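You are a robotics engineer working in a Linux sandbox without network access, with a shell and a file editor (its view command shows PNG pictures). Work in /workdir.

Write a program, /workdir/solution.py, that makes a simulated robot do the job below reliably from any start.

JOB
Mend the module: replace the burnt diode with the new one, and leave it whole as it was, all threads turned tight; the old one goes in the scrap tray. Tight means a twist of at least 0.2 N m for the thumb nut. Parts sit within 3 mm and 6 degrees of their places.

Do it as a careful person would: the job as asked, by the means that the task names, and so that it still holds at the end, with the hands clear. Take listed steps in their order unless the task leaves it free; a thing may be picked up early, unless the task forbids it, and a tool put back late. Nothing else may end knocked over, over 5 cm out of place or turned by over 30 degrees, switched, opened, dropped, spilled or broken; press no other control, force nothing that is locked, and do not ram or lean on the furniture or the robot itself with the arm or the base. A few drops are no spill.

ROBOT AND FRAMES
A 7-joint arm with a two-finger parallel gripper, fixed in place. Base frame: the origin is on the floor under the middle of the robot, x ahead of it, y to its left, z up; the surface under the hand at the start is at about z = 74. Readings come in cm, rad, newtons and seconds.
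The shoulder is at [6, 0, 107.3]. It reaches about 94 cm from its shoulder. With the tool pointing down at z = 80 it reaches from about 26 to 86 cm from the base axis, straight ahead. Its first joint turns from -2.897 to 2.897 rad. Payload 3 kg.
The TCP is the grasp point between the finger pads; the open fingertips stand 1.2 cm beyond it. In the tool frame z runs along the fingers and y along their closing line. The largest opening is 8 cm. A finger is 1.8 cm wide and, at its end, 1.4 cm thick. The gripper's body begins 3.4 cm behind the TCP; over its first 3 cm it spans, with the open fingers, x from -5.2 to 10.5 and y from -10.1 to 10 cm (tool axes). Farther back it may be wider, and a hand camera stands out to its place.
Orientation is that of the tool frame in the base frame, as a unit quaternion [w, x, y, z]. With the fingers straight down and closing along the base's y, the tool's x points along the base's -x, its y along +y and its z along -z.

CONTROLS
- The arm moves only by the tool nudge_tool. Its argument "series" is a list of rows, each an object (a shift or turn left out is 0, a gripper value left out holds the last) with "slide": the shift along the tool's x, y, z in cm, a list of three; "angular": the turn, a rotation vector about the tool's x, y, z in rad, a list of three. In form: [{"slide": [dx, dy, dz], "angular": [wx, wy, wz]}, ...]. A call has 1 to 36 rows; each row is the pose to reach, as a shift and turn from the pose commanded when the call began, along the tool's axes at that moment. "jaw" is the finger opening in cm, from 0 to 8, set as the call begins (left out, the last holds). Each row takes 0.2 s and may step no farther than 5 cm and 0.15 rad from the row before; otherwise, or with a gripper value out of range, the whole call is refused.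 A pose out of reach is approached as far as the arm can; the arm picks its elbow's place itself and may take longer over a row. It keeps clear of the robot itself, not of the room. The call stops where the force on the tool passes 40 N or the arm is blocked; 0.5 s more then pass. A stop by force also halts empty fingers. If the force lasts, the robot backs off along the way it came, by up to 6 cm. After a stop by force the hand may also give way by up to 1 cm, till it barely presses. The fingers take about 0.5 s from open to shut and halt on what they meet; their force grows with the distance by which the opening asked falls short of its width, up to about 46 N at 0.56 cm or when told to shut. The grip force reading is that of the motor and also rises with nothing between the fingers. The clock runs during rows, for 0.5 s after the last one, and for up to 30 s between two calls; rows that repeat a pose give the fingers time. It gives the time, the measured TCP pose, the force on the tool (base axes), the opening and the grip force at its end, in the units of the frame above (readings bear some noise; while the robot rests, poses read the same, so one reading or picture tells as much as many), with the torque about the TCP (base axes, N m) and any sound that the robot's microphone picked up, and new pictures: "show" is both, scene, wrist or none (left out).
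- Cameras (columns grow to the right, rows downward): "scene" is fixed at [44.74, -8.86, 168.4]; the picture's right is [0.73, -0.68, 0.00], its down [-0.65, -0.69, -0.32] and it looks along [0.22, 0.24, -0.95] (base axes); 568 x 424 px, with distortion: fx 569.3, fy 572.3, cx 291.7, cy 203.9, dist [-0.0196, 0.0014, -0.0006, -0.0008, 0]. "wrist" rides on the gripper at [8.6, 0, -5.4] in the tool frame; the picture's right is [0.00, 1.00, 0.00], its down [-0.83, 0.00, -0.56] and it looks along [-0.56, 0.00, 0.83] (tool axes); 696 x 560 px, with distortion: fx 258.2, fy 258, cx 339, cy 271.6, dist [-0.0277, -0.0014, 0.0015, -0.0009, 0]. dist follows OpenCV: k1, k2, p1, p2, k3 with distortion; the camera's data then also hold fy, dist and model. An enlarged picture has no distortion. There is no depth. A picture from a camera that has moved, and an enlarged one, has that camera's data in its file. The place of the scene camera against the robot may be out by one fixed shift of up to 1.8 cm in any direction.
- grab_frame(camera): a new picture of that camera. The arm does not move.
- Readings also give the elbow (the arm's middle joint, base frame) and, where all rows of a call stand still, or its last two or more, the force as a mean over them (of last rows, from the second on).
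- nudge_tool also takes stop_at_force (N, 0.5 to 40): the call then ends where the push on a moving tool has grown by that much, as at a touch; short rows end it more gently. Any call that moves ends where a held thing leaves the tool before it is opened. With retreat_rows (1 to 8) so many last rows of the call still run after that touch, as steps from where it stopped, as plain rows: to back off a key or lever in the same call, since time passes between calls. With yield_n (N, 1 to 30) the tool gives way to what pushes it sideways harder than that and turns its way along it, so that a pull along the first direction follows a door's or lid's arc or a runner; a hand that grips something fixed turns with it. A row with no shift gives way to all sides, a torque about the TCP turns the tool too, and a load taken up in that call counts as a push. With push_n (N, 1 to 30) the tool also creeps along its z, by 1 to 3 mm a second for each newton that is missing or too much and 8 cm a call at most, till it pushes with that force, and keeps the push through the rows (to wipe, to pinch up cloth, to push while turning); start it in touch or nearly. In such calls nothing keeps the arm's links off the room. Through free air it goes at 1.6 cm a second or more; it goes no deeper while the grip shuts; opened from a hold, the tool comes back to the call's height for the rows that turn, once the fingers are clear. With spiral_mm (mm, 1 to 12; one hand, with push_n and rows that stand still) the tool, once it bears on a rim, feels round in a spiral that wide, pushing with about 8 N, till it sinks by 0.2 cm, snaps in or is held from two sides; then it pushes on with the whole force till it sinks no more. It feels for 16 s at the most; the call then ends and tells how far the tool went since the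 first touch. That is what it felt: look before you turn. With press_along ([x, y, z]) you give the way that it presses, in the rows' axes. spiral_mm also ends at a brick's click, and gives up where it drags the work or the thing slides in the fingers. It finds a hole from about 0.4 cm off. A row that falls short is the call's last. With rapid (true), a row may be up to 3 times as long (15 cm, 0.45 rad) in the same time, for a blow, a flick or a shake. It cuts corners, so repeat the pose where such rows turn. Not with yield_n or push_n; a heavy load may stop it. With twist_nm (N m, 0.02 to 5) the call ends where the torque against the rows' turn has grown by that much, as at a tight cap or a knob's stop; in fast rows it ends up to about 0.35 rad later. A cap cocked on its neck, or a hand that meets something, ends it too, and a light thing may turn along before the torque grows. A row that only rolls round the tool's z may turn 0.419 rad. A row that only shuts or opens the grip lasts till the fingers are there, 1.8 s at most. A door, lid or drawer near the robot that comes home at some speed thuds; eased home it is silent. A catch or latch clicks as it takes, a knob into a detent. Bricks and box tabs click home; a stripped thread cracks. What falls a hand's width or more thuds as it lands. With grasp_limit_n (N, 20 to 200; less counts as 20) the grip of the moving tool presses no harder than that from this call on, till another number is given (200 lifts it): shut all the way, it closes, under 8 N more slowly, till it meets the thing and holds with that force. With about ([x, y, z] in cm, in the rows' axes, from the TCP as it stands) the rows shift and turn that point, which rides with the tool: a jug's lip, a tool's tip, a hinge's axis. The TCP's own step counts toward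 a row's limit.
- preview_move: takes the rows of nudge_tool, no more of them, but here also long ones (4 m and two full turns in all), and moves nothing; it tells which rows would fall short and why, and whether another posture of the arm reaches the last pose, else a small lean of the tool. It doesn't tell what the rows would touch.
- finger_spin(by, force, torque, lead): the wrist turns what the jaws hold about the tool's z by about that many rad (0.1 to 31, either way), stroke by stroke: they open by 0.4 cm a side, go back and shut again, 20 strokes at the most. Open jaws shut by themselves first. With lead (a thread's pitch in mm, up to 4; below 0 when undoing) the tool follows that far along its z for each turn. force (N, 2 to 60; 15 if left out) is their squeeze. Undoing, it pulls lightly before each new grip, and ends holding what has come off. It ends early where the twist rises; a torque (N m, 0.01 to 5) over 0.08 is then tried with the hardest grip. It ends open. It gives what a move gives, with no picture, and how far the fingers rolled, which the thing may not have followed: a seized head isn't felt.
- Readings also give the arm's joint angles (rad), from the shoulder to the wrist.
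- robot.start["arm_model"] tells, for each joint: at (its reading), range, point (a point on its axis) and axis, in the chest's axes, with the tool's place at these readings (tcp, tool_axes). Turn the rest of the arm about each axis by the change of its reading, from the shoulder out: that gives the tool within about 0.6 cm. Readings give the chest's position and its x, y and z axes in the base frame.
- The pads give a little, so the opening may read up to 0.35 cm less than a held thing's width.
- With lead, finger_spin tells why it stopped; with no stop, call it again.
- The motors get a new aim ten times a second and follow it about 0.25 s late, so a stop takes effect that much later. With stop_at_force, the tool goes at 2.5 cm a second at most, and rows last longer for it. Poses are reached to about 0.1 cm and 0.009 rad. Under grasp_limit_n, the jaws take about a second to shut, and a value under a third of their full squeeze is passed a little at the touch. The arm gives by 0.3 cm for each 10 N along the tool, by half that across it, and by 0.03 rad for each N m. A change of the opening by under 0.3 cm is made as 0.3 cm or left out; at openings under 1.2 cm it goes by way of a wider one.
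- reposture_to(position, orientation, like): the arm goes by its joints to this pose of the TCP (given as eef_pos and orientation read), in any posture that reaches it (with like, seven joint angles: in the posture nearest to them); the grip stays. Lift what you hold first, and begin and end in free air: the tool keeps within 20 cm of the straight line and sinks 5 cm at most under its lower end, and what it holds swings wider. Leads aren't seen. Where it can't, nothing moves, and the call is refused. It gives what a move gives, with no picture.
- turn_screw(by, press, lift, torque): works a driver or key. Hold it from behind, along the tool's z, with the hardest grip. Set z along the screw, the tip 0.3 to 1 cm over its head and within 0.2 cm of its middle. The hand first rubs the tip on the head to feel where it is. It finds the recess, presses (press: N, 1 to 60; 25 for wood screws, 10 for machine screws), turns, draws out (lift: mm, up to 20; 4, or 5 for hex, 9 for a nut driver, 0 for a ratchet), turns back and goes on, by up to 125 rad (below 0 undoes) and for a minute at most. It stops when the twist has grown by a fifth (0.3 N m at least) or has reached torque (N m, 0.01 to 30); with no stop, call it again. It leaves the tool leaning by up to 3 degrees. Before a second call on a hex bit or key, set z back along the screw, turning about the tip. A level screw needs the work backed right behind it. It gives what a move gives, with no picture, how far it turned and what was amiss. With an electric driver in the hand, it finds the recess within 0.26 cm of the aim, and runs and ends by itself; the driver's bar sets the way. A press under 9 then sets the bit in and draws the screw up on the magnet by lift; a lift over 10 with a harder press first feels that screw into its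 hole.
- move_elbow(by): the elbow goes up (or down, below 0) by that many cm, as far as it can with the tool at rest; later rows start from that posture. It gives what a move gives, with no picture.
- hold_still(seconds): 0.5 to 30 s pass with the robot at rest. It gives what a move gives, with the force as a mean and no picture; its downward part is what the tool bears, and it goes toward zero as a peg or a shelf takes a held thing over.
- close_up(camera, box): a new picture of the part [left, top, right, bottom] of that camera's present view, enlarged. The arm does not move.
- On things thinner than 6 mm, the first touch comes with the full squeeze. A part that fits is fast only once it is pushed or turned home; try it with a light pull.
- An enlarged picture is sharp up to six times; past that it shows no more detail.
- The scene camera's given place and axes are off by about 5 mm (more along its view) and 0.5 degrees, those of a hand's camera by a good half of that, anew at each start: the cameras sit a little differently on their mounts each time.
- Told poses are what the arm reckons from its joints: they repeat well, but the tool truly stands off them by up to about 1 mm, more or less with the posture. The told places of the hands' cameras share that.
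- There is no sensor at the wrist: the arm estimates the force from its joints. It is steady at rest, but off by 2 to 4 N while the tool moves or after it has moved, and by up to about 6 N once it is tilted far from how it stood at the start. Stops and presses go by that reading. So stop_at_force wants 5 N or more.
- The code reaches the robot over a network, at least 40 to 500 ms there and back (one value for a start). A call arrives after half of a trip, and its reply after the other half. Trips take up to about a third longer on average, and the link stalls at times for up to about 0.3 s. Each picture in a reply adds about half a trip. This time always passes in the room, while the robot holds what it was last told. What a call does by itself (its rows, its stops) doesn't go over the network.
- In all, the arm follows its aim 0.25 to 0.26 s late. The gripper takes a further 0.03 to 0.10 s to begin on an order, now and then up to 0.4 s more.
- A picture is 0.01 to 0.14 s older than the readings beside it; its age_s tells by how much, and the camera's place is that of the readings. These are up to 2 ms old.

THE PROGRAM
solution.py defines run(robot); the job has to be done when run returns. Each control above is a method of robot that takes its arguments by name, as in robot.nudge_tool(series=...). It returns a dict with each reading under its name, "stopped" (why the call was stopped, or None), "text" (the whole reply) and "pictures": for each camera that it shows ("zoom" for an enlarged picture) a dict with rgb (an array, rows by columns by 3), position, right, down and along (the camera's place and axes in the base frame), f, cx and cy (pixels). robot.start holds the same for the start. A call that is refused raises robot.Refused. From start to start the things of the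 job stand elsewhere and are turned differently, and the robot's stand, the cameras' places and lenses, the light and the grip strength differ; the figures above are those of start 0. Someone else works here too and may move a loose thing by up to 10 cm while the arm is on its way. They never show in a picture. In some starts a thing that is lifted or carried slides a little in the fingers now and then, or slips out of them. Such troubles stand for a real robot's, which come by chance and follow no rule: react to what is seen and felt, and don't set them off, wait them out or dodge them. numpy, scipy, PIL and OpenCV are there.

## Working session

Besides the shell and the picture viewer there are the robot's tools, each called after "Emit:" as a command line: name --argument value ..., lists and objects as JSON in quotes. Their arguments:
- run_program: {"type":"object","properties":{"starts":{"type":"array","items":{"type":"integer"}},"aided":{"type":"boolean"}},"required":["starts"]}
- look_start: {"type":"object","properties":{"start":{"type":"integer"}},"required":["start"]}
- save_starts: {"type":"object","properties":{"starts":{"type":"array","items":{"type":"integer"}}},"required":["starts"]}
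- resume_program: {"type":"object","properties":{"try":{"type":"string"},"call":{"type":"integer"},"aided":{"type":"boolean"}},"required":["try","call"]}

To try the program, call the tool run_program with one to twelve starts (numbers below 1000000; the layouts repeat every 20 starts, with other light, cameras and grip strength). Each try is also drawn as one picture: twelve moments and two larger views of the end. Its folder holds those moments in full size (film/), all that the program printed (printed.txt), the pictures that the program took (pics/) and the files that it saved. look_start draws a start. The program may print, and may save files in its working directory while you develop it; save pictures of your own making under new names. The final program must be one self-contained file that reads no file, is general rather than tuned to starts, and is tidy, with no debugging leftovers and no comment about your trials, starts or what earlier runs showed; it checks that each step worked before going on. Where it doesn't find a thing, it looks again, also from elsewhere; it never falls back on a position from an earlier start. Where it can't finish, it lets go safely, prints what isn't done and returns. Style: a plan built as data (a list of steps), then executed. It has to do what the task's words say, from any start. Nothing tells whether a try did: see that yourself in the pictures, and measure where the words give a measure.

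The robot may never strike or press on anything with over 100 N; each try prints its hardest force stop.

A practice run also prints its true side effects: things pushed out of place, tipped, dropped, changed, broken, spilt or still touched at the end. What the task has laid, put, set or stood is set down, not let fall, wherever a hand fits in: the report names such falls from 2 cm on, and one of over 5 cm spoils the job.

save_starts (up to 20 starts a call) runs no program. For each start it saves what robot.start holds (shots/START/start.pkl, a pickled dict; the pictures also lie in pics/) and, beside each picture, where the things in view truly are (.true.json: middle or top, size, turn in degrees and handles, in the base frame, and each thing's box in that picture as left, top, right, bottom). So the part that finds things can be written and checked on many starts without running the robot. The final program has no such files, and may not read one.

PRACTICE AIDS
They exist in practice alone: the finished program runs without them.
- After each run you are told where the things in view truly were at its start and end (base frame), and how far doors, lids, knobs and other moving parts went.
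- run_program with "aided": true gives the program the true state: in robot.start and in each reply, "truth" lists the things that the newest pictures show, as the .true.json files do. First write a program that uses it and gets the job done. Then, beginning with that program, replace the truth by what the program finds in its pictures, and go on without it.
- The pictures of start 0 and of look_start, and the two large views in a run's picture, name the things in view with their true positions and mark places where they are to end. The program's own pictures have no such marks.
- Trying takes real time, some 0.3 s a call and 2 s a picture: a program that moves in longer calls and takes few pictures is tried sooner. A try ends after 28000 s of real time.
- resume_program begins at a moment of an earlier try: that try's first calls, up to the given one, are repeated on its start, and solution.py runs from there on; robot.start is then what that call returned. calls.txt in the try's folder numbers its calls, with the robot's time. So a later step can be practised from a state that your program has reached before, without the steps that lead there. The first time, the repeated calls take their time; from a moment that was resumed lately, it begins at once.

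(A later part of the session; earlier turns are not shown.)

```bash
cd /workdir && cat src/f_eyes.py
```

```text
# ---------------------------------------------------------------------------------------------
# Looking for things
# ---------------------------------------------------------------------------------------------

ENOUGH_EDGES = 0.5
ENOUGH_COLOUR = 0.5


class Eyes:
    """Takes the camera to where it can see, and keeps the bench up to date with what it sees."""

    def __init__(self, robot, bench):
        self.robot, self.bench, self.arm, self.module = robot, bench, bench.arm, bench.module
        self.lens = View(robot.start["pictures"]["wrist"])
        self.on_tool = inverse(self.arm.frame) @ self.lens.told
        self.mounting = np.eye(4)
        self.white = {camera: guess_white(picture["rgb"]) for camera, picture in robot.start["pictures"].items()}

    def _view(self, picture, but=None):
        hiders = [(self.arm.frame, box) for box in (PALM, *finger_boxes(self.arm.opening))]
        if self.bench.held not in (None, but):
            hiders.append((self.bench.held.frame, grown(self.bench.held.kind.bounds, 0.2)))
        return View(picture, self.white["wrist"], self.mounting, hiders)

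    def scene(self):
        return View(self.robot.grab_frame(camera="scene")["pictures"]["scene"], self.white["scene"])

    def wide(self):
        return self._view(self.robot.grab_frame(camera="wrist")["pictures"]["wrist"])

    def close(self, points, but=None):
        """An enlarged wrist picture that takes in some points."""
        pixels = self.lens.pixels(placed(inverse(self.arm.frame @ self.on_tool @ self.mounting), points))
        low, high = (np.clip(pick(pixels, 0), 0, self.lens.size) for pick in (np.min, np.max))
        size = self.lens.size * np.clip(((high - low) / self.lens.size).max(), 1 / 6, 0.9)
        corner = np.clip((low + high - size) / 2, 0, self.lens.size - size)
        box = [int(value) for value in (*corner, *corner + size)]
        return self._view(self.robot.close_up(camera="wrist", box=box)["pictures"]["zoom"], but)

    def close_to(self, thing, margin):
        return self.close(placed(thing.frame, corners(grown(thing.kind.bounds, margin))), thing)

    def hiders(self, *but):
        return [(thing.frame, box) for thing in self.bench.standing(*but) for box in thing.kind.shape.boxes]

    # ----- the module and its surroundings

    def _module_in(self, view):
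        seeds = blobs(view, MODULE, TABLE + 3) + blobs(view, NUT, TABLE + 6)
        seeds = [seed for index, seed in enumerate(seeds) if length(seed - SHOULDER) < 105
                 and all(length((seed - other)[:2]) > 4 for other in seeds[:index])]
        found = [search_colours([view], MODULE.shape, (*seed[:2], TABLE, 0), (7, 7, 0, np.pi / 2)) for seed in seeds]
        return max(found, key=lambda pair: pair[1], default=(None, 0.0))

    def _set_module(self, frame):
        """Of the module's two like poses, take the one nearer its last, or else facing away from the robot."""
        ahead = frame[:3, 3] - SHOULDER if self.module.local is None else self.module.frame[:3, 1]
        self.module.put(frame if frame[:3, 1] @ ahead > 0 else frame @ spin(np.pi))

    def find_module(self):
        here = bearing(self.arm.frame[:3, 3])
        for turn in (None, -0.7, 0.7, -1.3, 1.3, 0.0):
            if turn is not None:
                self.bench.travel(upright_tool(placed(spin(np.clip(here + turn, -2, 2)), (48, 0, TABLE + 32)), 0.8))
            frame, score = max(map(self._module_in, (self.scene(), self.wide())), key=lambda pair: pair[1])
            if score < ENOUGH_COLOUR + 0.05:
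                continue
            self._set_module(frame)
            self.bench.travel(self.over_box(22, -np.pi / 2))
            view = self.wide()
            frame, score = search_colours([view], MODULE.shape, (*frame[:3, 3], yaw_of(frame)), (4, 4, 0, 0.15))
            self._set_module(frame)
            frame, share = fit_pose([view], self.bench.assembly(), self.module.frame, (1.5, 1.5, 0, 0, 0, 0.06))
            if score > ENOUGH_COLOUR and share > ENOUGH_EDGES / 2:
                self._set_module(frame)
                self._measure_white(view)
                return
        raise Trouble("the module is not to be seen")

    def _measure_white(self, view):
        pixels = view.project(placed(self.module.frame, MODULE.shape.patches[0][1]))
        column, row = np.rint(pixels[view.colour_at("pale", pixels) > 0]).astype(int).T
        self.white["wrist"] = np.percentile(view.picture["rgb"][row, column], 70, axis=0)

    def over_box(self, height, turn=0.0):
        """Above the box, facing along it or turned from that."""
        point = placed(self.module.frame, (0, 0, height))
        tools = np.array([tool_at([*point, yaw_of(self.module.frame) + side, 0, 0]) for side in (0, np.pi)])
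        return spin_about(point, turn) @ tools[np.abs(posture(tools)[2]).argmin()]

    def look_round(self):
        """Pictures from above the box in all directions: wide ones, and enlarged ones of the box."""
        wide, close = [], []
        for roll in np.linspace(2.3, -2.3, 4):
            self.bench.travel(upright_tool(placed(self.module.frame, (0, 0, 20)), roll))
            wide.append(self.wide())
            close.append(self.close(placed(self.module.frame, corners(grown(BOX_SPACE, 1.0)))))
        return wide, close

    def survey(self):
        """Find the module, learn from it how the wrist camera sits, and map what stands round it."""
        self.find_module()
        wide, close = self.look_round()
        lid = self.bench["lid"]
        seats = np.array([shift(z=LID_SEAT) @ spin(turn) for turn in (0, np.pi)])
        lid.mount(self.module, seats[colour_score(close, LID.shape, self.module.frame @ seats).argmax()])
        for name, stud in zip(("first nut", "second nut"), STUDS):
            self.bench[name].mount(self.module, shift(stud, 0, NUT_SEAT))
        self.bench.travel(self.over_box(12))
        close.append(self.close(placed(self.module.frame, corners(BOX_SPACE))))
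        shape, guess = self.bench.assembly(), self.module.frame
        numbers, share = fit_edges(
            [(view, shape, lambda n, told=view.told: inverse(nudged(told, n[:6])) @ nudged(guess, n[6:]))
             for view in close], (0.45, 0.45, 0.45, 0.009, 0.009, 0.009, 0.6, 0.6, 0, 0, 0, 0.025))
        if share < ENOUGH_EDGES:
            raise Trouble("the box does not look as a closed box should")
        self.mounting = nudged(np.eye(4), numbers)
        self.module.put(nudged(guess, numbers[6:]))
        self.map_table([View(view.picture, self.white["wrist"], self.mounting, view.hiders) for view in wide])

    def map_table(self, views):
        """Note the bare table and the large things in wide pictures, and where the new diode seems to be."""
        self.bench.overviews = views
        behind = (*placed(self.module.frame, (0, 24, 0)), yaw_of(self.module.frame))
        frame, score = search_colours(views, LEAFLET.shape, behind, (18, 18, 0, 0.5), trials=5000)
        if score > ENOUGH_COLOUR / 2:
            self.bench["leaflet"].put(frame)
        for name in ("scrap tray", "holder"):
            self.spot_large(self.bench[name], views)
        diode = self.bench["new diode"]
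        if diode.local is None:
            spots = flat(self.spots(diode, view) for view in views)
            votes = [sum(length(spot - other) < 1.5 for other in spots) + self._alone(spot, views) for spot in spots]
            if spots:
                diode.local = shift(*spots[np.argmax(votes)][:2], TABLE)

    def _alone(self, spot, views):
        """2 where there is table all round a spot, less where there is not."""
        around = spot * (1, 1, 0) + np.array([point for point, *_ in ring(2.5, TABLE, 16)])
        return 2 * np.max([view.colour_at("table", view.project(around)) for view in views], 0).mean()

    def spot_large(self, thing, views):
        """Find the tray or the holder in wide pictures by its colour. Tells whether it was found."""
        found = [search_colours([view], thing.kind.shape, (*spot[:2], TABLE, 0), (3, 3, 0, np.pi / 2))
                 for view in views for spot in self.spots(thing, view)]
        frame, score = max(found, key=lambda pair: pair[1], default=(None, 0.0))
        if score > ENOUGH_COLOUR:
            thing.put(frame)
        return score > ENOUGH_COLOUR

    def spots(self, thing, view):
        """Points in reach where a picture has a thing's colour and no other thing accounts for it."""
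        others = self.bench.standing(thing)
        relief, leaflet, spots = Relief(others), self.bench["leaflet"], []
        for spot in blobs(view, thing.kind, TABLE):
            ray = np.linspace(spot + (view.eye - spot) * 9 / (view.eye[2] - TABLE), spot, 91)
            spot = ray[np.argmax(ray[:, 2] < relief.at(ray) + max(thing.kind.middle, 0.1))]
            on_leaflet = leaflet.known and view.hidden(spot[None], [(leaflet.frame, box) for box in LEAFLET.solids])[0]
            taken = any(length((spot - other.middle)[:2]) < 1.6 for other in others if other.kind.grips)
            if length((spot - SHOULDER)[:2]) < 98 and not (on_leaflet or taken):
                spots.append(spot)
        return spots

    def inspect(self):
        """Look at the box from above and bring the module's pose up to date. Gives the picture."""
        for _ in range(4):
            before = self.module.frame
            self.bench.travel(self.over_box(12))
            view = self.close(placed(before, corners(BOX_SPACE)))
            frame, share = fit_pose([view], self.bench.assembly(), before, (0.7, 0.7, 0, 0, 0, 0.05))
            if share < ENOUGH_EDGES:
                self.find_module()
                continue
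            self.module.put(frame)
            if gap(before, frame)[0] < 0.5:
                return view
        raise Trouble("the box does not look as it should")

    def inspect_twice(self):
        """Pictures of the box from its end and from its side."""
        views = [self.inspect()]
        self.bench.travel(self.over_box(12, -np.pi / 2))
        return views + [self.close(placed(self.module.frame, corners(BOX_SPACE)))]

    def confirm_module(self):
        """With a part in the hand: see that the module still lies where it lay."""
        frame, share = fit_pose([self.wide()], self.bench.assembly(), self.module.frame, (1, 1, 0, 0, 0, 0.05))
        if share < ENOUGH_EDGES / 2 or gap(frame, self.module.frame)[0] > 0.5:
            self.find_module()
            raise Trouble("the module has moved")

    def read_sink(self):
        """Note the heat sink on its studs, once the lid is off."""
        sink = self.bench["heat sink"]
        sink.mount(self.module, shift(z=SINK_SEAT))
        self.verify(sink)

    def read_diodes(self):
        """Tell the burnt diode from the sound ones, and which way their stripes point."""
        views = self.inspect_twice()
        seats = np.array([[shift(x, 0, DIODE_SEAT) @ spin(turn) for turn in (0, np.pi)] for x in SOCKETS])
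        ways = colour_score(views, BURNT_DIODE.shape, self.module.frame @ seats.reshape(-1, 4, 4)).reshape(-1, 2)
        top = face(block(1.6, 1.1, 0, 2.7), 2, 1, 0.1)
        burns = np.array([np.mean([view.colour_at("burnt", view.project(placed(self.module.frame @ seat, top))) > 0
                                   for view in views]) for seat in seats[:, 0]])
        order = np.argsort(-burns)
        if burns[order[0]] < 2 * burns[order[1]] + 0.05:
            raise Trouble("no diode stands out as burnt")
        for name, socket in zip(("burnt diode", "sound diode", "other sound diode"), order):
            self.bench[name].mount(self.module, seats[socket, ways[socket].argmax()])
        self.bench["new diode"].seat = seats[order[0], ways[order[1:]].sum(0).argmax()]

    def verify(self, part):
        """See that a part sits on the module as it should."""
        views = self.inspect_twice()
        turns = (0.05, 0.05, 0.0 if part.kind is NUT else 0.05)
        frame, share = fit_pose(views, part.kind.shape, part.frame, (0.3, 0.3, 0.6, *turns), self.hiders(part))
        distance, angle = gap(frame, self.module.frame @ part.seat)
        if share < ENOUGH_EDGES or distance > 0.25 or angle > 0.09:
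            raise Trouble(f"the {part.name} does not sit right")

    # ----- loose things

    def check(self, thing):
        """From where the hand is, bring a loose thing's pose up to date. Tells whether it was seen."""
        view = self.close_to(thing, 1.0)
        turn = 0.0 if thing.kind is NUT and thing.frame[2, 2] > 0.9 else 0.7 / max(length(thing.kind.bounds[1]), 4)
        frame, share = fit_pose([view], thing.kind.shape, thing.frame, (0.7, 0.7, 0, 0, 0, turn),
                                self.hiders(thing), shift(*thing.middle))
        thing.known = share > ENOUGH_EDGES and colour_score([view], thing.kind.shape, frame[None])[0] > 0.3
        if thing.known:
            thing.put(frame)
        return thing.known

    def check_in_hand(self, thing):
        """Bring up to date how a thing sits in the fingers. Tells whether that could be seen."""
        view = self.close_to(thing, 0.8)
        pivot = self.arm.frame @ shift(*placed(thing.local, (0, 0, thing.kind.middle)))
        spread = (0.6, 0.04, 0.6, 0.0, 0.2, 0.0 if thing.kind is NUT else 0.015)
        frame, share = fit_pose([view], thing.kind.shape, thing.frame, spread, pivot=pivot)
        if share > ENOUGH_EDGES:
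            thing.put(frame, self.arm)
        return share > ENOUGH_EDGES

    def _search_points(self, thing):
        """Where to look for a thing: where it was, where the scene camera shows its like, all round."""
        last = self.module.middle if thing.local is None else thing.middle
        if thing.local is not None:
            yield from [last] * 2
        yield from sorted(self.spots(thing, self.scene()), key=lambda spot: length(spot - last))[:3]
        around = placed(self.module.frame, lattice((-26, 0, 26), (-13, 13), [0.0]))
        yield from sorted(around, key=lambda point: length(point - last))

    def find(self, thing):
        """Search the table for a loose thing."""
        thing.known = False
        for index, point in enumerate(self._search_points(thing)):
            point = np.array([*point[:2], TABLE])
            station = self.bench.lookout(point, 18, bearing(point) + (-0.5, 1.2)[index % 2])
            if station is None:
                continue
            self.bench.travel(station)
            view = self.wide()
            if not thing.kind.grips:
                if self.spot_large(thing, [view]):
                    return
                continue
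            spots = sorted(self.spots(thing, view), key=lambda spot: length(spot - point))[:4]
            glimpses = [self._recognise(thing, [self._close_round(thing, spot)], spot) for spot in spots]
            for frame, quality in sorted(glimpses, key=lambda pair: -pair[1]):
                if quality > 0.8 * ENOUGH_EDGES and self._identify(thing, placed(frame, (0, 0, thing.kind.middle))):
                    return
        raise Trouble(f"the {thing.name} is not to be seen")

    def _close_round(self, thing, spot):
        return self.close(spot + corners(grown(np.zeros((2, 3)), length(thing.kind.bounds[1, :2]) + 1.3)))

    def _recognise(self, thing, views, spot):
        """The way of lying at a spot that suits the pictures best, and how well it does."""
        kind, found = thing.kind, []
        level = float(Relief(self.bench.standing(thing)).at(spot))
        reach = 0.9 + 0.15 * length(kind.bounds[1, :2])
        for rest in kind.rests:
            frame, score = search_colours(views, kind.shape, (*spot[:2], level, 0), (reach, reach, 0, np.pi),
                                          kind.resting(rest))
            if score > 0.6 * ENOUGH_COLOUR:
                pivot = shift(*placed(frame, (0, 0, kind.middle)))
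                spread = (0.4 * reach, 0.4 * reach, 0, 0, 0, 0.25 / reach ** 2)
                frame, share = fit_pose(views, kind.shape, frame, spread, self.hiders(thing), pivot)
                found.append((frame, 0.7 * share + 0.3 * colour_score(views, kind.shape, frame[None])[0]))
        return max(found, key=lambda pair: pair[1], default=(None, 0.0))

    def _identify(self, thing, spot):
        """Look closely at a spot from two sides. Tells whether the thing lies there."""
        views = []
        for turn in (-0.6, 0.9):
            station = self.bench.lookout(spot, 9, bearing(spot) + turn)
            if station is not None:
                self.bench.travel(station)
                views.append(self._close_round(thing, spot))
        frame, quality = self._recognise(thing, views, spot) if views else (None, 0.0)
        if quality < ENOUGH_EDGES:
            return False
        last = frame if thing.local is None else thing.frame
        twins = thing.kind.twins if frame[2, 2] > 0.9 else [0.0]
        thing.put(min((frame @ spin(turn) for turn in twins), key=lambda twin: gap(twin, last)[1]))
        return True
```

```bash
cd /workdir && cat src/g_job.py
```

```text
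# ---------------------------------------------------------------------------------------------
# The work
# ---------------------------------------------------------------------------------------------

STROKE = 4.6
STROKE_ADVANCE = THREAD_PITCH * STROKE / (2 * np.pi)
NUT_SQUEEZE = 2.3
TIGHTENING_TORQUE = 0.4


class Job:
    """Each step starts and ends with an empty hand, and takes up from whatever state it finds."""

    def __init__(self, robot):
        self.arm = Arm(robot)
        self.bench = Bench(self.arm)
        self.eyes = Eyes(robot, self.bench)
        self.module = self.bench.module

    # ----- picking and placing

    def reach_for(self, thing, tool):
        """Bring the open fingers down round a thing."""
        self.bench.travel(shift(z=HOVER) @ tool, thing.kind.opening)
        for _ in range(2):
            if not self.arm.feel_down(tool):
                self.arm.settle(tool)
                return
        raise Trouble(f"the fingers met something on their way to the {thing.name}")

    def grip(self, thing, hold):
        """Shut the fingers on a thing and lift it clear."""
        self.arm.set_jaw(0)
        width = min(thing.kind.grips, key=lambda grip: -abs(placed(spin(-grip[0]), hold[:3, 1])[0]))[1]
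        if abs(self.arm.opening - width + 0.08) > 0.3:
            thing.known = thing.base is self.module
            self.let_go(thing.kind.opening)
            raise Trouble(f"the fingers missed the {thing.name}")
        thing.put(self.arm.frame @ inverse(hold), self.arm)
        self.arm.carrying = True
        self.lift()

    def lift(self):
        room = self.bench.room([self.arm.aim], self.arm.opening, margin=0.5)[0]
        self.arm.rise(np.clip(1.2 - room, 2, 8), step=0.6)

    def let_go(self, opening):
        self.arm.set_jaw(opening)
        self.arm.rise(HOVER, step=1.0)

    def pick(self, thing, places=None):
        for _ in range(5):
            if thing.base is self.module:
                self.eyes.inspect()
            elif not thing.known:
                self.eyes.find(thing)
            hold, before = self.bench.plan_hold(thing, places), thing.frame
            if thing.base is not self.module:
                self.bench.travel(shift(z=HOVER) @ before @ hold, min(thing.kind.opening + 2, 8))
                if not self.eyes.check(thing) or gap(before, thing.frame)[0] > 0.5:
                    continue
            self.reach_for(thing, thing.frame @ hold)
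            self.grip(thing, hold)
            return
        raise Trouble(f"the {thing.name} does not stay in one place")

    def hover(self, thing, places, height):
        """Hold a thing so high over the best of some places. Gives that place, or None if none suits its hold."""
        for _ in range(3):
            goal, before = self.bench.choose(thing, places), thing.local
            if goal is None:
                return None
            self.bench.travel(shift(z=height) @ goal @ inverse(thing.local))
            if not self.eyes.check_in_hand(thing):
                raise Trouble(f"the {thing.name} has turned in the fingers")
            if gap(before, thing.local)[1] < 0.05:
                break
        return goal

    def bring(self, thing, places, height):
        """Fetch a thing to above one of some places, changing grip on the way where that is needed."""
        for _ in range(4):
            self.pick(thing, places)
            goal = self.hover(thing, places, height)
            if goal is not None:
                return goal
            self.set_down(thing, self.bench.stopovers(thing, places))
        raise Trouble(f"no grip on the {thing.name} suits its place")

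    def lower(self, thing, goal):
        """Sink a held thing on to a place till it bears. Gives how far above the place it has stopped."""
        tool = goal @ inverse(thing.local)
        self.arm.settle(shift(z=self.arm.aim[2, 3] - tool[2, 3]) @ tool)
        for _ in range(3):
            before = self.arm.frame[2, 3]
            touched = self.arm.feel_down(tool, beyond=0.7)
            if not touched or self.arm.frame[2, 3] < tool[2, 3] + 0.15 or self.arm.frame[2, 3] > before - 0.1:
                break
        return self.arm.frame[2, 3] - tool[2, 3]

    def release(self, thing, goal):
        """Set a held thing down on the level place under it."""
        if self.lower(thing, goal) > 0.6:
            raise Trouble(f"something is in the way under the {thing.name}")
        if goal[2, 2] > 0.8:
            level = placed(goal, corners(thing.kind.bounds))[:, 2].min()
            goal = shift(*goal[:2, 3], level) @ spin(yaw_of(goal))
        thing.put(goal)
        self.let_go(thing.kind.opening)

    def set_down(self, thing, places):
        goal = self.hover(thing, places, HOVER - 1)
        if goal is None:
            raise Trouble(f"the {thing.name} can't be set down as it is held")
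        self.release(thing, goal)

    def put_aside(self, thing):
        """See to it that a part lies clear of the box."""
        if thing.base is None and not thing.known:
            self.eyes.find(thing)
        if thing.base is None and placed(thing.frame, corners(thing.kind.bounds))[:, 2].min() < TABLE + 1.0:
            return
        if thing.base is not self.arm:
            self.pick(thing)
        self.set_down(thing, self.bench.parking(thing))

    def over_seat(self, part, turns, height):
        """Fetch a part to above its seat on the module. Gives the pose in which it is to sit."""
        self.eyes.inspect()
        seats = np.array([self.module.frame @ seat for seat in turns])
        goal = self.bring(part, Places(seats, most_lean=0.25), height)
        self.eyes.confirm_module()
        return goal

    # ----- nuts

    def over_stud(self, nut, roll):
        return upright_tool(nut.middle + GRIP_DEPTH * UP, roll)

    def unscrew(self, nut):
        self.eyes.inspect()
        self.reach_for(nut, self.over_stud(nut, STROKE / 2))
        while nut.local[2, 3] + STROKE_ADVANCE < NUT_FREE:
            self.arm.stroke(-STROKE, -STROKE_ADVANCE, NUT_SQUEEZE)
            if abs(self.arm.opening - NUT.grips[0][1]) > 0.25:
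                self.let_go(NUT.opening)
                raise Trouble(f"the fingers missed the {nut.name}")
            nut.local = shift(z=STROKE_ADVANCE) @ nut.local
            self.arm.stroke(STROKE, 0, NUT.opening)
            self.arm.settle(self.over_stud(nut, STROKE / 2))
        for _ in range(4):
            if "come off" in self.arm.spin_fingers(by=-15, force=30, lead=-10 * THREAD_PITCH)["text"]:
                self.grip(nut, holds_of(NUT, [0.0])[0])
                return
        raise Trouble(f"the {nut.name} does not come off")

    def start_thread(self, nut, goal):
        """Set a held nut on its stud and give it the first stroke, about the stud's axis."""
        if abs(self.lower(nut, shift(z=NUT_FREE - NUT_SEAT) @ goal)) > 0.2:
            raise Trouble(f"the {nut.name} missed its stud")
        tool, stud = self.arm.frame, goal[:3, 3]
        angle = STROKE / 2 - posture(tool)[2]
        shares = np.linspace(0, 1, int(angle / 0.14) + 2)[1:]
        self.arm.follow([shift(z=-0.08 - STROKE_ADVANCE * share) @ spin_about(stud, -angle * share) @ tool
                         for share in shares])
        nut.mount(self.module, nut.seat)
        nut.local = shift(z=NUT_FREE - NUT_SEAT - STROKE_ADVANCE * angle / STROKE) @ nut.seat
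        self.arm.set_jaw(NUT.opening)
        self.arm.settle(self.over_stud(nut, STROKE / 2))

    def run_down(self, nut):
        """Turn a started nut down and tight."""
        while nut.local[2, 3] - STROKE_ADVANCE > NUT_SEAT:
            self.arm.stroke(-STROKE, 0, NUT.opening)
            self.arm.settle(self.over_stud(nut, -STROKE / 2))
            self.arm.stroke(STROKE, STROKE_ADVANCE, NUT_SQUEEZE)
            nut.local = shift(z=-STROKE_ADVANCE) @ nut.local
        self.arm.stroke(-STROKE, 0, NUT.opening)
        nut.local = nut.seat
        for _ in range(5):
            self.arm.settle(self.over_stud(nut, -STROKE / 2))
            reply = self.arm.spin_fingers(by=12, force=50, lead=10 * THREAD_PITCH, torque=TIGHTENING_TORQUE)
            if "twist at the wrist rose" in reply["text"] or "turns too hard" in reply["text"]:
                self.let_go(NUT.opening)
                return
        raise Trouble(f"the {nut.name} does not come tight")

    # ----- the steps of the plan

    def survey(self):
        self.eyes.survey()

    def locate(self, thing):
        if not thing.known:
            self.eyes.find(thing)

    def take_off_nut(self, nut):
        if nut.base is self.module:
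            self.unscrew(nut)
        self.put_aside(nut)

    def read_sink(self):
        self.eyes.read_sink()

    def read_diodes(self):
        self.eyes.read_diodes()

    def scrap(self, diode):
        tray = self.bench["scrap tray"]
        if diode.base is None:
            self.locate(diode)
        if not self._in_tray(diode):
            self.locate(tray)
            before = tray.frame
            lies = [spin(turn) @ diode.kind.resting(rest) for turn in np.arange(8) * np.pi / 4
                    for rest in diode.kind.rests]
            goal = self.bring(diode, Places(before @ shift(z=TRAY_FLOOR) @ np.array(lies)), HOVER + 1)
            tray.known = self.eyes.spot_large(tray, [self.eyes.wide()])
            if not tray.known or gap(before, tray.frame)[0] > 2:
                raise Trouble("the tray has moved")
            self.release(diode, goal)
            if not self.eyes.check(diode):
                self.eyes.find(diode)
        if not self._in_tray(diode):
            raise Trouble(f"the {diode.name} is not in the tray")

    def _in_tray(self, thing):
        tray = self.bench["scrap tray"]
        return tray.known and (np.abs(placed(inverse(tray.frame), thing.middle)) < TRAY.bounds[1]).all()

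    def fit(self, part, force):
        """Lower a part on to its seat, and press it home with this force if it stops short."""
        if part.base is self.module:
            self.put_aside(part)
        goal = self.over_seat(part, [part.seat], STUD_TOP + 0.8 - part.seat[2, 3])
        if self.lower(part, goal) > 0.15:
            self.arm.press_down(force)
        if part.kind is not DIODE:
            self.lower(part, goal)
        if abs(part.frame[2, 3] - goal[2, 3]) > 0.25:
            raise Trouble(f"the {part.name} does not go home")
        part.mount(self.module, part.seat)
        self.let_go(part.kind.opening)
        self.eyes.verify(part)

    def screw_on(self, nut):
        if nut.base is self.module:
            self.take_off_nut(nut)
        self.eyes.inspect()
        self.locate(nut)
        seats = np.array([self.module.frame @ nut.seat @ spin(turn) for turn in NUT.twins])
        goal = self.bring(nut, Places(seats, most_lean=0.15), 2.5)
        self.eyes.confirm_module()
        start = self.over_stud(Thing(nut.name, NUT, local=goal), -STROKE / 2 + 0.2)
        turn = stance_of(start)[3] - stance_of(goal @ inverse(nut.local))[3]
        goal = spin_about(goal[:3, 3], turn) @ goal
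        self.bench.travel(shift(z=2.5) @ goal @ inverse(nut.local))
        self.eyes.check_in_hand(nut)
        self.start_thread(nut, goal)
        self.run_down(nut)
        self.eyes.verify(nut)

    def withdraw(self):
        point = self.arm.aim[:3, 3] * (0.8, 0.8, 0) + (TABLE + 25) * UP
        self.bench.travel(upright_tool(point, np.clip(self.arm.roll, -2, 2)))

    # ----- after a trouble

    def recover(self):
        """Get back to an empty hand in free air."""
        thing = self.bench.held
        if thing and not self.arm.carrying:
            thing.put(thing.frame)
            thing.known = False
        if not self.bench.held:
            self.let_go(min(self.arm.opening + 1.3, 8))
            return
        self.lift()
        self.eyes.check_in_hand(thing)
        goal = self.bench.choose(thing, self.bench.parking(thing))
        if goal is not None:
            self.bench.travel(shift(z=HOVER) @ goal @ inverse(thing.local))
        self.arm.feel_down(shift(z=TABLE + 1.3 - self.arm.aim[2, 3]) @ self.arm.aim)
        thing.put(thing.frame)
        thing.known = False
        self.let_go(thing.kind.opening)


@dataclass
class Step:
    words: str
    action: object
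    thing: str = None
    settings: tuple = ()


PLAN = [
    Step("survey the table", Job.survey),
    Step("find the scrap tray", Job.locate, "scrap tray"),
    Step("find the new diode", Job.locate, "new diode"),
    Step("take off the first thumb nut", Job.take_off_nut, "first nut"),
    Step("take off the second thumb nut", Job.take_off_nut, "second nut"),
    Step("take off the lid", Job.put_aside, "lid"),
    Step("look at the heat sink", Job.read_sink),
    Step("take off the heat sink", Job.put_aside, "heat sink"),
    Step("look at the diodes", Job.read_diodes),
    Step("put the burnt diode in the scrap tray", Job.scrap, "burnt diode"),
    Step("plug in the new diode", Job.fit, "new diode", (24,)),
    Step("put the heat sink back", Job.fit, "heat sink", (8,)),
    Step("put the lid back", Job.fit, "lid", (8,)),
    Step("screw the second thumb nut on tight", Job.screw_on, "second nut"),
    Step("screw the first thumb nut on tight", Job.screw_on, "first nut"),
]
ATTEMPTS = 4


def attempt(action, *arguments, troubles):
    """Tells whether an action went through; prints why if it did not."""
    try:
        action(*arguments)
    except troubles as trouble:
        print(f"  trouble: {trouble}")
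        return False
    return True


def carry_out(job, step, troubles):
    things = [job.bench[step.thing]] if step.thing else []
    for _ in range(ATTEMPTS):
        if attempt(step.action, job, *things, *step.settings, troubles=troubles):
            return True
        if not any(attempt(job.recover, troubles=troubles) for _ in range(ATTEMPTS)):
            break
    return False


def run(robot):
    job, troubles = Job(robot), (Trouble, robot.Refused)
    for index, step in enumerate(PLAN):
        print(step.words)
        if not carry_out(job, step, troubles):
            print("Not done: " + "; ".join(later.words for later in PLAN[index:]))
            break
    else:
        print("The module is mended.")
    attempt(job.withdraw, troubles=troubles)
```

```bash
cd /workdir && cat dev/wrap.py dev/fake.py dev/dl.py
```

```text
# ======================= development wrapper =======================
import sys as _sys, time as _time, pickle as _pickle, traceback as _tb
np.set_printoptions(precision=2, suppress=True, linewidth=220)
_LOG=[]; _S=dict(clock=0,truth={},pics=0,calls=[],short=[],job=None,n=0)
def log(*a): _LOG.append(f"[{_S['clock']:6.1f} #{_S['n']}] "+' '.join(str(x) for x in a))
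def print(*a):
    log('>>>>',*a)
    if str(a[0]).startswith(('  trouble','Not done','The module','CRASH','END')): _S['short'].append(f"{_S['clock']:.0f}s {_S.get('step','')}: "+' '.join(map(str,a)))
    else: _S['step']=str(a[0])[:28]
def _who(k=2):
    f=_sys._getframe(k); out=[]
    while f and len(out)<3:
        if f.f_code.co_name[0]!='<': out.append(f.f_code.co_name)
        f=f.f_back
    return '<'.join(out)
def _six(T): return np.r_[T[:3,3],np.degrees(turn_of(T))]
_fp=fit_pose
def fit_pose(views,shape,guess,spread,hiders=(),pivot=None):
    t=_time.process_time(); T,s=_fp(views,shape,guess,spread,hiders,pivot)
    P=shift(*guess[:3,3]) if pivot is None else pivot
    log('fit',_who(),'pic',[getattr(v,'no',None) for v in views],f'share {s:.2f} change',_six(inverse(P)@T@inverse(guess)@P),f'{_time.process_time()-t:.1f}s'); return T,s
_sc=search_colours
def search_colours(views,shape,place,spread,lying=np.eye(4),trials=1000):
    T,s=_sc(views,shape,place,spread,lying,trials)
    if s>0.3: log('   colours',_who(),[getattr(v,'no',None) for v in views],f'{s:.2f}',_six(T))
    return T,s
_vi=View.__init__
def _vinit(self,picture,*a,**k): _vi(self,picture,*a,**k); self.no=picture.get('no')
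View.__init__=_vinit
_NAMES={'module':'upturned module','lid':'diode box lid','first nut':'thumb nut','second nut':'thumb nut','new diode':'diode','holder':'diode holder'}
_put=Thing.put
def _tput(self,frame,base=None):
    _put(self,frame,base); c=placed(frame,(0,0,3.15) if self.name=='module' else self.kind.bounds.mean(0))
    ts=_S['truth'].get(_NAMES.get(self.name,self.name),[]); out=''
    if ts:
        t=min(ts,key=lambda t:length(c-t['centre'])); out=f"err {c-t['centre']} yaw {np.degrees(wrapped(yaw_of(frame)-np.radians(t['yaw']))):.1f} tilt {t['tilt']}"
    log('  put',self.name,_who(),'hand' if base is not None else '',_six(frame),out)
Thing.put=_tput
class _Rec:
    def __init__(s,r):
        s.r=r; s.Refused=r.Refused; s.start=r.start; s.note('start',{},r.start)
    def note(s,name,kw,rep):
        _S['clock']=rep.get('clock',_S['clock'])
        for cam,p in rep.get('pictures',{}).items(): p['no']=_S['pics']; _S['pics']+=1
        if rep.get('truth'):
            _S['truth']={}
            for t in rep['truth']:
                if 'centre' in t: _S['truth'].setdefault(t['name'],[]).append(t)
        _S['calls'].append((name,kw,{**rep,'pictures':{c:{k:v for k,v in p.items() if k!='rgb'} for c,p in rep.get('pictures',{}).items()}}))
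        if name not in('start','grab_frame','close_up'):
            extra=rep['text'].split('chest axes')[-1].split('\n',1)[1:]
            extra=[l for l in ''.join(extra).split('\n') if l and not l.startswith('stops so far')]
            log('    ',name[:6],_who(4),len(kw.get('series',[])),{k:v for k,v in kw.items() if k!='series'},np.array(rep['eef_pos']),'F',rep['wrist_force'],'w',rep['grip_width'],rep['finger_force'],'q7',rep['joint angles'][6],*[e[:110] for e in extra])
    def __getattr__(s,name):
        def call(**kw):
            _S['n']+=1
            if _S['n']>1500: raise SystemError('too many calls')
            rep=getattr(s.r,name)(**kw); s.note(name,kw,rep); return rep
        return call
_ji=Job.__init__
def _jinit(self,robot): _ji(self,robot); _S['job']=self
Job.__init__=_jinit
_run=run
def run(robot,folder='.'):
    try: _run(_Rec(robot))
    except Exception: print('CRASH',_tb.format_exc()[-900:])
    finally:
        j=_S['job']
        if j: log('mounting',_six(j.eyes.mounting),j.eyes.white)
        print('END',f'cpu {_time.process_time():.0f}s')
        open(folder+'/log.txt','w').write('\n'.join(_LOG)+'\n'); _pickle.dump(_S['calls'],open(folder+'/calls.pkl','wb'))
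        _sys.stdout.write('\n'.join(_S['short'])[-1300:]+'\n')
"""crude offline stand-in: python fake.py seed [fault=step:kind ...]"""
import sys, os
sys.path.insert(0,'/workdir/dev')
from dl import *
G={}; exec(compile(source()+open('/workdir/dev/wrap.py').read(),'sol','exec'),G)
def boxf(b,col):
    out=[]
    for ax in range(3):
        for sd in (0,1):
            a,c=(ax+1)%3,(ax+2)%3; q=np.zeros((4,3)); q[:,ax]=b[sd,ax]; q[:,a]=b[[0,1,1,0],a]; q[:,c]=b[[0,0,1,1],c]
            out.append((q if sd else q[::-1],col))
    return out
def disc(r,z,col,x=0,y=0,n=20,up=True):
    a=np.arange(n)*2*np.pi/n; q=np.c_[x+r*np.cos(a),y+r*np.sin(a),np.full(n,z)]; return [(q if up else q[::-1],col)]
def cyl(r,z0,z1,col,x=0,y=0,n=12):
    t=disc(r,z1,col,x,y,n)[0][0]; b=t*[1,1,0]+[0,0,z0]
    return [(t,col),(b[::-1],col)]+[(np.array([b[i],b[(i+1)%n],t[(i+1)%n],t[i]]),col) for i in range(n)]
DK,GO,PA,TA,ME=(42,42,42),(170,125,35),(180,180,175),(130,100,72),(130,133,136)
def dio(col): return boxf(block(1.4,1.2,.9,2.7,-.2),col)+boxf(block(.4,1.2,.9,2.7,.7),(135,135,135))+cyl(.15,0,.9,(190,150,90),-.45,n=8)+cyl(.15,0,.9,(190,150,90),.45,n=8)
MESH={'module':boxf(BACK_SHEET,PA)+flat(boxf(w,(140,142,145)) for w in walls(FRAME,BACK_SHEET))+boxf(block(13.58,5.58,.6,1.0),(25,25,25))+flat(boxf(w,DK) for w in walls(BOX_BASE,block(13,5,0,1)))+boxf(SOCKET_STRIP,(65,68,70))+flat(cyl(.3,3.8,6.15,ME,x)+cyl(.2,6.15,6.3,(170,170,170),x)+cyl(.6,1,3.8,DK,x) for x in STUDS),
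 'lid':boxf(LID.bounds,DK)+[(np.array([(-2,-1.64,3.205),(2,-1.64,3.205),(0,1.78,3.205)]),(190,150,20))]+flat(disc(.38,3.205,(90,70,50),x) for x in STUDS),
 'heat sink':flat(boxf(b,ME) for b in SINK.shape.boxes)+flat(disc(.38,.305,(80,60,40),x) for x in STUDS),
 'nut':cyl(1.32,0,1.5,GO,n=24)+disc(.32,1.505,(70,40,10))+disc(.32,-.005,(70,40,10),up=False),
 'diode':dio(DK),'burnt diode':dio((85,48,32)),
 'scrap tray':flat(boxf(b,(190,150,20)) for b in TRAY.solids),'holder':boxf(HOLDER.bounds,(60,100,170)),
 'leaflet':[(np.array([(-21,0,0),(21,0,0),(21,14,26),(-21,14,26.)]),PA)],
 'table':boxf(block(130,62,-2,0,x=18,y=14),TA)}
KIND={'module':MODULE,'lid':LID,'heat sink':SINK,'nut':NUT,'diode':DIODE,'burnt diode':BURNT_DIODE,'scrap tray':TRAY,'holder':HOLDER,'leaflet':LEAFLET}
def render(cam,f,cx,cy,size,items):
    W,H=size; im=np.zeros((H,W,3),np.float32)+(50,60,85); zb=np.full((H,W),1e9,np.float32); B=inverse(cam)
    for T,mesh in items:
        L=B@T
        for q,col in mesh:
            p=q@L[:3,:3].T+L[:3,3]; n=np.cross(p[1]-p[0],p[2]-p[1]); n/=length(n); d=n@p[0]
            if d>=0 or p[:,2].max()<1: continue
            if p[:,2].min()<1:
                o=[]
                for a,b in zip(p,np.roll(p,-1,0)):
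                    if a[2]>=1: o.append(a)
                    if (a[2]>=1)!=(b[2]>=1): o.append(a+(b-a)*(1-a[2])/(b[2]-a[2]))
                p=np.array(o)
            px=p[:,:2]/p[:,2:]*f+(cx,cy); x0,y0=np.clip(px.min(0)-1,0,size).astype(int); x1,y1=np.clip(px.max(0)+2,0,size).astype(int)
            if x1<=x0 or y1<=y0: continue
            X,Y=np.meshgrid(np.arange(x0,x1,dtype=np.float32),np.arange(y0,y1,dtype=np.float32),sparse=True); m=np.ones((y1-y0,x1-x0),bool)
            for a,b in zip(px,np.roll(px,-1,0)): m&=(b[0]-a[0])*(Y-a[1])-(b[1]-a[1])*(X-a[0])<=0
            z=d/(n[0]*(X-cx)/f+n[1]*(Y-cy)/f+n[2]+1e-12); m&=z<zb[y0:y1,x0:x1]; zb[y0:y1,x0:x1][m]=z[m]
            wn=cam[:3,:3]@n; im[y0:y1,x0:x1][m]=np.array(col)*(0.68+0.32*wn[2]+0.1*wn[0]+0.05*wn[1])
    return np.clip(cv2.GaussianBlur(im,(0,0),.7)+np.random.normal(0,1.2,(H,W,1)),0,255).astype(np.uint8)
class Fake:
    class Refused(Exception): pass
    def __init__(s,seed,faults=()):
        r=s.rng=np.random.default_rng(seed); s.faults=list(faults); s.clock=0; s.notes=[]; s.pics=[]
        d=pickle.load(open(f'/workdir/shots/{seed%20}/start.pkl','rb')); s.scene=d['pictures']['scene']
        tr={t['name']:t for t in json.load(open(f'/workdir/shots/{seed%20}/pics/000_scene.true.json'))['things'] if 'centre' in t}
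        m=tr['upturned module']; M=tp(*m['centre'][:2],m['yaw']); di=tr['diode']; s.T={}
        def add(n,k,T): s.T[n]=Thing(n,KIND[k],None,T,True); s.T[n].mesh=MESH[k]
        add('module','module',M); s.table=M
        s.way=spin(np.pi*r.integers(2)); s.slot=r.integers(3)
        s.seats={'lid':shift(z=LID_SEAT),'heat sink':shift(z=SINK_SEAT)}
        for n,T in s.seats.items(): add(n,n,M@T)
        for i,x in enumerate(STUDS): add(f'nut{i}','nut',M@shift(x,0,NUT_SEAT))
        for i,x in enumerate(SOCKETS): add('burnt' if i==s.slot else f'd{i}','burnt diode' if i==s.slot else 'diode',M@shift(x,0,DIODE_SEAT)@s.way)
        add('new','diode',tp(*di['centre'][:2],di['yaw'] if seed<20 else r.uniform(0,360)))
        add('scrap tray','scrap tray',M@shift(27,r.uniform(-3,8)))
        for _ in range(50):
            add('holder','holder',M@shift(-23,r.uniform(-1,10)))
            if length(s.T['holder'].middle-s.T['new'].middle)>7: break
        for _ in range(200):
            add('leaflet','leaflet',M@shift(r.uniform(-12,15),r.uniform(21,30))@spin(r.uniform(-.2,.2)))
            p=placed(inverse(s.T['leaflet'].frame),s.T['new'].middle)
            if p[1]<-7 or p[0]<-28: break
        s.tool=s.cmd=pose(d['eef_pos'])@DOWNWARD; s.w=8; s.held=None; s.thread={'nut0':0.,'nut1':0.}
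        s.on=np.eye(4); s.on[:3,:3]=Rotation.from_matrix(np.array([[0,1,0],[-.829,0,-.559],[-.559,0,.829]]).T).as_matrix(); s.on[:3,3]=(8.6,0,-5.4)
        s.mount=pose(r.normal(0,.15,3),r.normal(0,.003,3)); s.smount=pose(r.normal(0,.7,3),r.normal(0,.005,3))
        s.start=s.reply(); s.start['pictures']={c:s.shot(c) for c in('scene','wrist')}
    def shot(s,c,box=None):
        items=[(t.frame,t.mesh) for t in s.T.values()]+[(s.table,MESH['table']),(s.tool,flat(boxf(b,(35,35,35) if i<2 else (140,150,155)) for i,b in enumerate(finger_boxes(s.w)))+boxf(grown(PALM,-.15),(150,150,155)))]
        if c=='scene': told=View(s.scene).told; f,cx,cy,size,mt=s.scene['f'],s.scene['cx'],s.scene['cy'],(568,424),s.smount
        else: told=s.tool@s.on; f,cx,cy,size,mt=258,339,271.6,(696,560),s.mount
        if box: k=696/(box[2]-box[0]); f,cx,cy=f*k,(cx-box[0])*k,(cy-box[1])*k
        p=dict(rgb=render(told@mt,f,cx,cy,size,items),position=told[:3,3],right=told[:3,0],down=told[:3,1],along=told[:3,2],f=f,cx=cx,cy=cy); s.pics.append(p['rgb']); return p
    def truth(s):
        nm=lambda n,t:{'module':'upturned module','lid':'diode box lid','burnt':'burnt diode','holder':'diode holder'}.get(n,'thumb nut' if t.kind is NUT else 'diode' if t.kind is DIODE else n)
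        return [dict(name=nm(n,t),centre=placed(t.frame,(0,0,3.15) if n=='module' else t.kind.bounds.mean(0)),yaw=np.degrees(yaw_of(t.frame)),tilt=round(np.degrees(np.arccos(np.clip(t.frame[2,2],-1,1))))) for n,t in s.T.items()]
    def reply(s,stopped=None,text=''):
        q=Rotation.from_matrix(s.tool[:3,:3]).as_quat(); s.clock+=.8
        return {'eef_pos':s.tool[:3,3].round(2).tolist(),'orientation':[q[3],*q[:3]],'grip_width':round(s.w,2),'finger_force':0,'wrist_force':[],'joint angles':[0]*6+[round(posture(s.tool)[2]+ROLL_MIDDLE,2)],'stopped':stopped,'text':'chest axes\n'+text+(stopped or ''),'clock':s.clock,'pictures':{}}
    def grab_frame(s,camera): return {'pictures':{camera:s.shot(camera)},'truth':s.truth()}
    def close_up(s,camera,box):
        assert 0<=box[0]<box[2]<=696 and 0<=box[1]<box[3]<=560,box
        return {'pictures':{'zoom':s.shot(camera,box)},'truth':s.truth()}
    def note(s,*a):
        m=f"{s.clock:.0f}s "+' '.join(map(str,a))
        if not s.notes or s.notes[-1].split(' ',1)[1]!=m.split(' ',1)[1]: s.notes.append(m); G['log']('!!!!',*a)
    def others(s,t): return [o for o in s.T.values() if o is not t]
    def gap_below(s,t,pushed=False):
        L=inverse(s.T['module'].frame)@t.frame; z=L[2,3]
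        if L[2,2]>.99:
            if t.name in s.seats and max(min(length(placed(L,(x,0,0))[:2]-(u,0)) for u in STUDS) for x in STUDS)<.18: return z-s.seats[t.name][2,3]
            if t.kind is NUT and min(length(L[:2,3]-(u,0)) for u in STUDS)<.14: return z-NUT_FREE
            if t.name in('new','burnt') and length(L[:2,3]-(SOCKETS[s.slot],0))<.3 and abs(L[1,0])<.1: return z-(DIODE_SEAT if pushed or z<1.9 else 2.0)
        pts=surface(grown(t.kind.bounds,-.001),.5)
        return Relief(s.others(t),-0.1).room(t.frame[None],pts)[0]
    def drop(s,t,wild=False):
        if wild:
            rest=t.kind.rests[s.rng.integers(len(t.kind.rests))]
            for _ in range(100):
                t.local=shift(*t.middle[:2]+s.rng.normal(0,1,2),90)@spin(yaw_of(t.frame)+s.rng.normal(0,.15 if len(t.kind.rests)==1 else 2))@t.kind.resting(rest)
                lv=Relief(s.others(t),1.0).at(placed(t.frame,surface(t.kind.bounds,.7)))
                if np.ptp(lv)<.01: break
        elif t.frame[2,2]>.85: t.local=shift(*t.frame[:3,3]+UP*.01)@spin(yaw_of(t.frame))
        g=s.gap_below(t); t.local=shift(z=-g)@t.local
        if g>.8: s.note('fell',t.name,round(g,1),G['_six'](t.frame))
    def jaw(s,w):
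        if s.held and w>s.w:
            t=s.held; s.held=None
            if t.name not in s.thread: s.drop(t)
        if not s.held and w<s.w:
            for t in s.T.values():
                L=inverse(s.tool)@t.frame; c=placed(L,(0,0,t.kind.middle))
                if t.kind.grips and abs(c[0])<1.1 and abs(c[1])<s.w/2 and -.6<c[2]<1.5:
                    a,wd=max(t.kind.grips,key=lambda g:abs((L@spin(g[0]))[1,0]))
                    if w>=wd: continue
                    if t.name not in s.thread and t.name not in('burnt',):
                        ax=(L@spin(a))[:3,0]; ax=ax*np.sign(ax[1]); L=shift(c[0],0,c[2])@pose(turn=np.cross(ax,(0,1,0)))@shift(*-c)@L; t.local=s.tool@L
                    s.held,s.L,s.w=t,L,wd-.07; s.lifted=0; return
        if not s.held: s.w=w
    def step(s,T,guard):
        st,bend,roll=posture(T)
        if st>71.9 or abs(roll)>2.9 or bend<-.6: s.note('short',st,bend,roll); return 'short'
        old=s.tool; t=s.held; turn=wrapped(stance_of(T)[3]-stance_of(old)[3]) 
        if t and t.name not in s.thread and t.kind is NUT and turn<-.01 and abs(s.gap_below(t))<.12 and abs(t.frame[2,3]-80)<.15: s.thread[t.name]=40.; s.snap(t)
        if t and t.name in s.thread:
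            s.thread[t.name]=max(0,s.thread[t.name]+turn); s.snap(t); s.tool=T
            if length((placed(T,(0,0,.8))-t.middle)[:2])>.4: s.note('dragging nut')
            return
        s.tool=T
        if t:
            t.local=T@s.L; g=s.gap_below(t)
            if g<-.05 and T[2,3]<old[2,3]-1e-4 and (guard or g<-.25):
                s.tool=shift(z=-g)@T; t.local=s.tool@s.L
                if not guard: s.note('rammed with',t.name,round(g,2))
                return 'stopped: force'
            s.lifted+=length(T[:3,3]-old[:3,3])
            for f in s.faults:
                if f[1]==t.name and f[0] in('slip','slide') and s.lifted>float(f[2]):
                    s.faults.remove(f); s.note('FAULT',f)
                    if f[0]=='slip': s.held=None; s.w=0; s.drop(t,True); return 'stopped: the held thing left the tool'
                    s.L=shift(.3,0,.8+.3)@pose(turn=(0,float(f[3]),0))@shift(z=-.8)@s.L; t.local=T@s.L; break
        for f in s.faults:
            if f[0]=='move' and s.clock>float(f[2]) and length(s.T[f[1]].middle-T[:3,3])<float(f[3]):
                s.faults.remove(f); o=s.T[f[1]]; s.note('FAULT',f); keep=o.frame
                for _ in range(200):
                    D=shift(*s.rng.uniform(-7,7,2)); o.local=D@keep; pts=placed(o.frame,surface(o.kind.bounds,1))
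                    if f[1]=='module' or (Relief(s.others(o),1.5).at(pts).max()==TABLE and length((o.middle-SHOULDER)[:2])<86): break
                if f[1]=='module':
                    for x in s.others(o):
                        if (np.abs(placed(inverse(keep),x.middle)[:2])<(17,12)).all() and x is not s.held: x.local=D@x.local
                break
        near=[o for o in s.T.values() if o is not t and not (o.kind.grips and length(o.middle-T[:3,3])<1.2+o.kind.middle*0+4 and abs(placed(inverse(T),o.middle)[1])<.6 and abs(placed(inverse(T),o.middle)[0])<1.5+4*np.sin(lean_of(T)))]
        s.k=getattr(s,'k',0)+1
        if T[2,3]<100 and (guard or s.k%2):
            r=Relief(near,-0.1).room(T[None],hand_points(s.w))[0]
            if r<-.05:
                if not guard: s.note('hand collides',T[:3,3].round(0))
                else: s.tool=old; return 'stopped: force'
    def snap(s,t):
        M=s.T['module'].frame; u=min(STUDS,key=lambda u:length(placed(M,(u,0,6))-t.frame[:3,3])); t.local=M@shift(u,0,NUT_SEAT+min(s.thread[t.name],41)*.1/6.283)
    def nudge_tool(s,series,jaw=None,stop_at_force=None,push_n=None,**kw):
        if not 1<=len(series)<=36: raise s.Refused('rows')
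        P=[pose(r.get('slide',(0,0,0)),r.get('angular',(0,0,0))) for r in series]
        for a,b in zip([np.eye(4)]+P,P):
            d,an=gap(a,b); pure=length(turn_of(inverse(a)@b)[:2])<1e-6
            if d>5 or an>(.419 if pure and d<.05 else .15): raise s.Refused(f'step {d} {an}')
        if jaw is not None: assert 0<=jaw<=8; s.jaw(jaw)
        if push_n:
            if s.held: g=s.gap_below(s.held,push_n>15); s.tool=shift(z=-g)@s.tool; s.held.local=s.tool@s.L
            s.cmd=s.tool; return s.reply('stopped: sank')
        base=s.cmd
        for p in P:
            s.clock+=.2; why=s.step(base@p,stop_at_force)
            if why: s.cmd=s.tool; return s.reply(None if why=='short' else why)
        s.cmd=base@P[-1]; return s.reply()
    def finger_spin(s,by,**kw):
        s.jaw(0); t=s.held; s.clock+=20; text=''
        if t and t.name in s.thread:
            a=np.clip(s.thread[t.name]-by,0,42); s.tool=shift(z=(a-s.thread[t.name])*.1/6.283)@s.tool; s.thread[t.name]=a; s.snap(t); s.cmd=s.tool
            if a>=42: del s.thread[t.name]; s.L=inverse(s.tool)@t.frame; return s.reply(text='stopped: it has come off its thread and is still held')
            if a<=0: text='stopped: the twist at the wrist rose to the torque asked for'
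        s.jaw(3.9); return s.reply(text=text)
    def verdict(s):
        M=s.T['module'].frame; bad=[]
        for n,T in {**s.seats,'new':shift(SOCKETS[s.slot],0,DIODE_SEAT)@s.way}.items():
            d,a=gap(M@T,s.T[n].frame)
            if d>.3 or a>.1: bad.append((n,round(d,2),round(a,2)))
        if s.thread!={'nut0':0,'nut1':0}: bad.append(s.thread)
        if (np.abs(placed(inverse(s.T['scrap tray'].frame),s.T['burnt'].middle))>(5,4,3)).any(): bad.append('burnt')
        return bad or 'OK'
if __name__=='__main__':
    seed=int(sys.argv[1]); f=Fake(seed,[a.split(':') for a in sys.argv[2:]]); out=f'/workdir/dev/fk/{seed}'; os.makedirs(out,exist_ok=True)
    G['run'](f,out); print('seed',seed,f.verdict(),f.notes[:14]); pickle.dump([cv2.imencode('.jpg',p[...,::-1])[1] for p in f.pics],open(out+'/pics.pkl','wb'))
import sys, glob, json, pickle, os, time
import numpy as np, cv2
np.set_printoptions(precision=3, suppress=True, linewidth=200)
def source(upto='z'):
    return ''.join(open(f).read() for f in sorted(glob.glob('/workdir/src/*.py')) if os.path.basename(f)[0]<=upto)
exec(compile(source(),'src','exec'),globals())
def pic(path):
    path=path[:-4] if path.endswith('.png') else path
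    d=json.load(open(path+'.json')); d['rgb']=cv2.imread(path+'.png')[...,::-1].copy(); return d
def overlay(view,items,hiders=(),k=1):
    im=np.clip(255*(view.rgb/255)**0.7,0,255).astype(np.uint8)[...,::-1].copy()
    if k!=1: im=cv2.resize(im,None,fx=k,fy=k,interpolation=cv2.INTER_CUBIC)
    for shape,T in items:
        s=EdgeScan(view,shape,inverse(view.camera)@T,0.1,hiders)
        if not len(s.points): continue
        m,w=s.nearest(np.zeros(len(s.points)),0.025)
        for p,ww in zip(s.start,w):
            cv2.circle(im,tuple(np.rint(((p+.5)*k-.5)*8).astype(int).tolist()),9,(0,255,0) if ww>0.12 else (0,0,255),-1,cv2.LINE_AA,3)
    return im
def tile(ims,cols,sc=1,out='/workdir/dev/t.png'):
    H=max(i.shape[0] for i in ims); W=max(i.shape[1] for i in ims); rows=(len(ims)+cols-1)//cols
    M=np.zeros((rows*H,cols*W,3),np.uint8)
    for k,i in enumerate(ims): M[k//cols*H:k//cols*H+i.shape[0],k%cols*W:k%cols*W+i.shape[1]]=i
    cv2.imwrite(out,cv2.resize(M,None,fx=sc,fy=sc,interpolation=cv2.INTER_AREA))
def tp(x,y,yaw,z=74): return shift(x,y,z)@spin(np.radians(yaw))
def fit_dims(make,p0,obs,rounds=(0.15,0.08,0.04,0.025,0.025),hiders=()):
    """obs: list of (view, pose); make(**p)->Shape"""
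    keys=list(p0); p=np.array([p0[k] for k in keys],float)
    mk=lambda p: make(**dict(zip(keys,p)))
    for w in rounds:
      for it in range(2):
        sh=mk(p); A=np.eye(len(p))*1.0; b=np.zeros(len(p)); fs=[]
        ds=[]
        for k in range(len(p)):
            e=np.eye(len(p))[k]*1e-5; ds.append((mk(p+e).points-sh.points)/1e-5)
        for v,T in obs:
            L=inverse(v.camera)@T; s=EdgeScan(v,sh,L,4*w,hiders)
            if not len(s.points): continue
            idx=[np.flatnonzero((sh.points==q).all(1))[0] for q in s.points]
            m,wt=s.nearest(np.zeros(len(idx)),w); fs.append((wt>.12).mean())
            J=np.column_stack([((v.pixels(placed(L,s.points+1e-3*d[idx]))-s.start)*s.across).sum(1)*1e3 for d in ds])
            W=J.T*wt/max(w*s.scale,1)**2; A+=W@J; b+=W@m
        p+=np.linalg.solve(A,b)
    print({k:round(float(x),3) for k,x in zip(keys,p)},np.array(fs))
    return mk(p)
```

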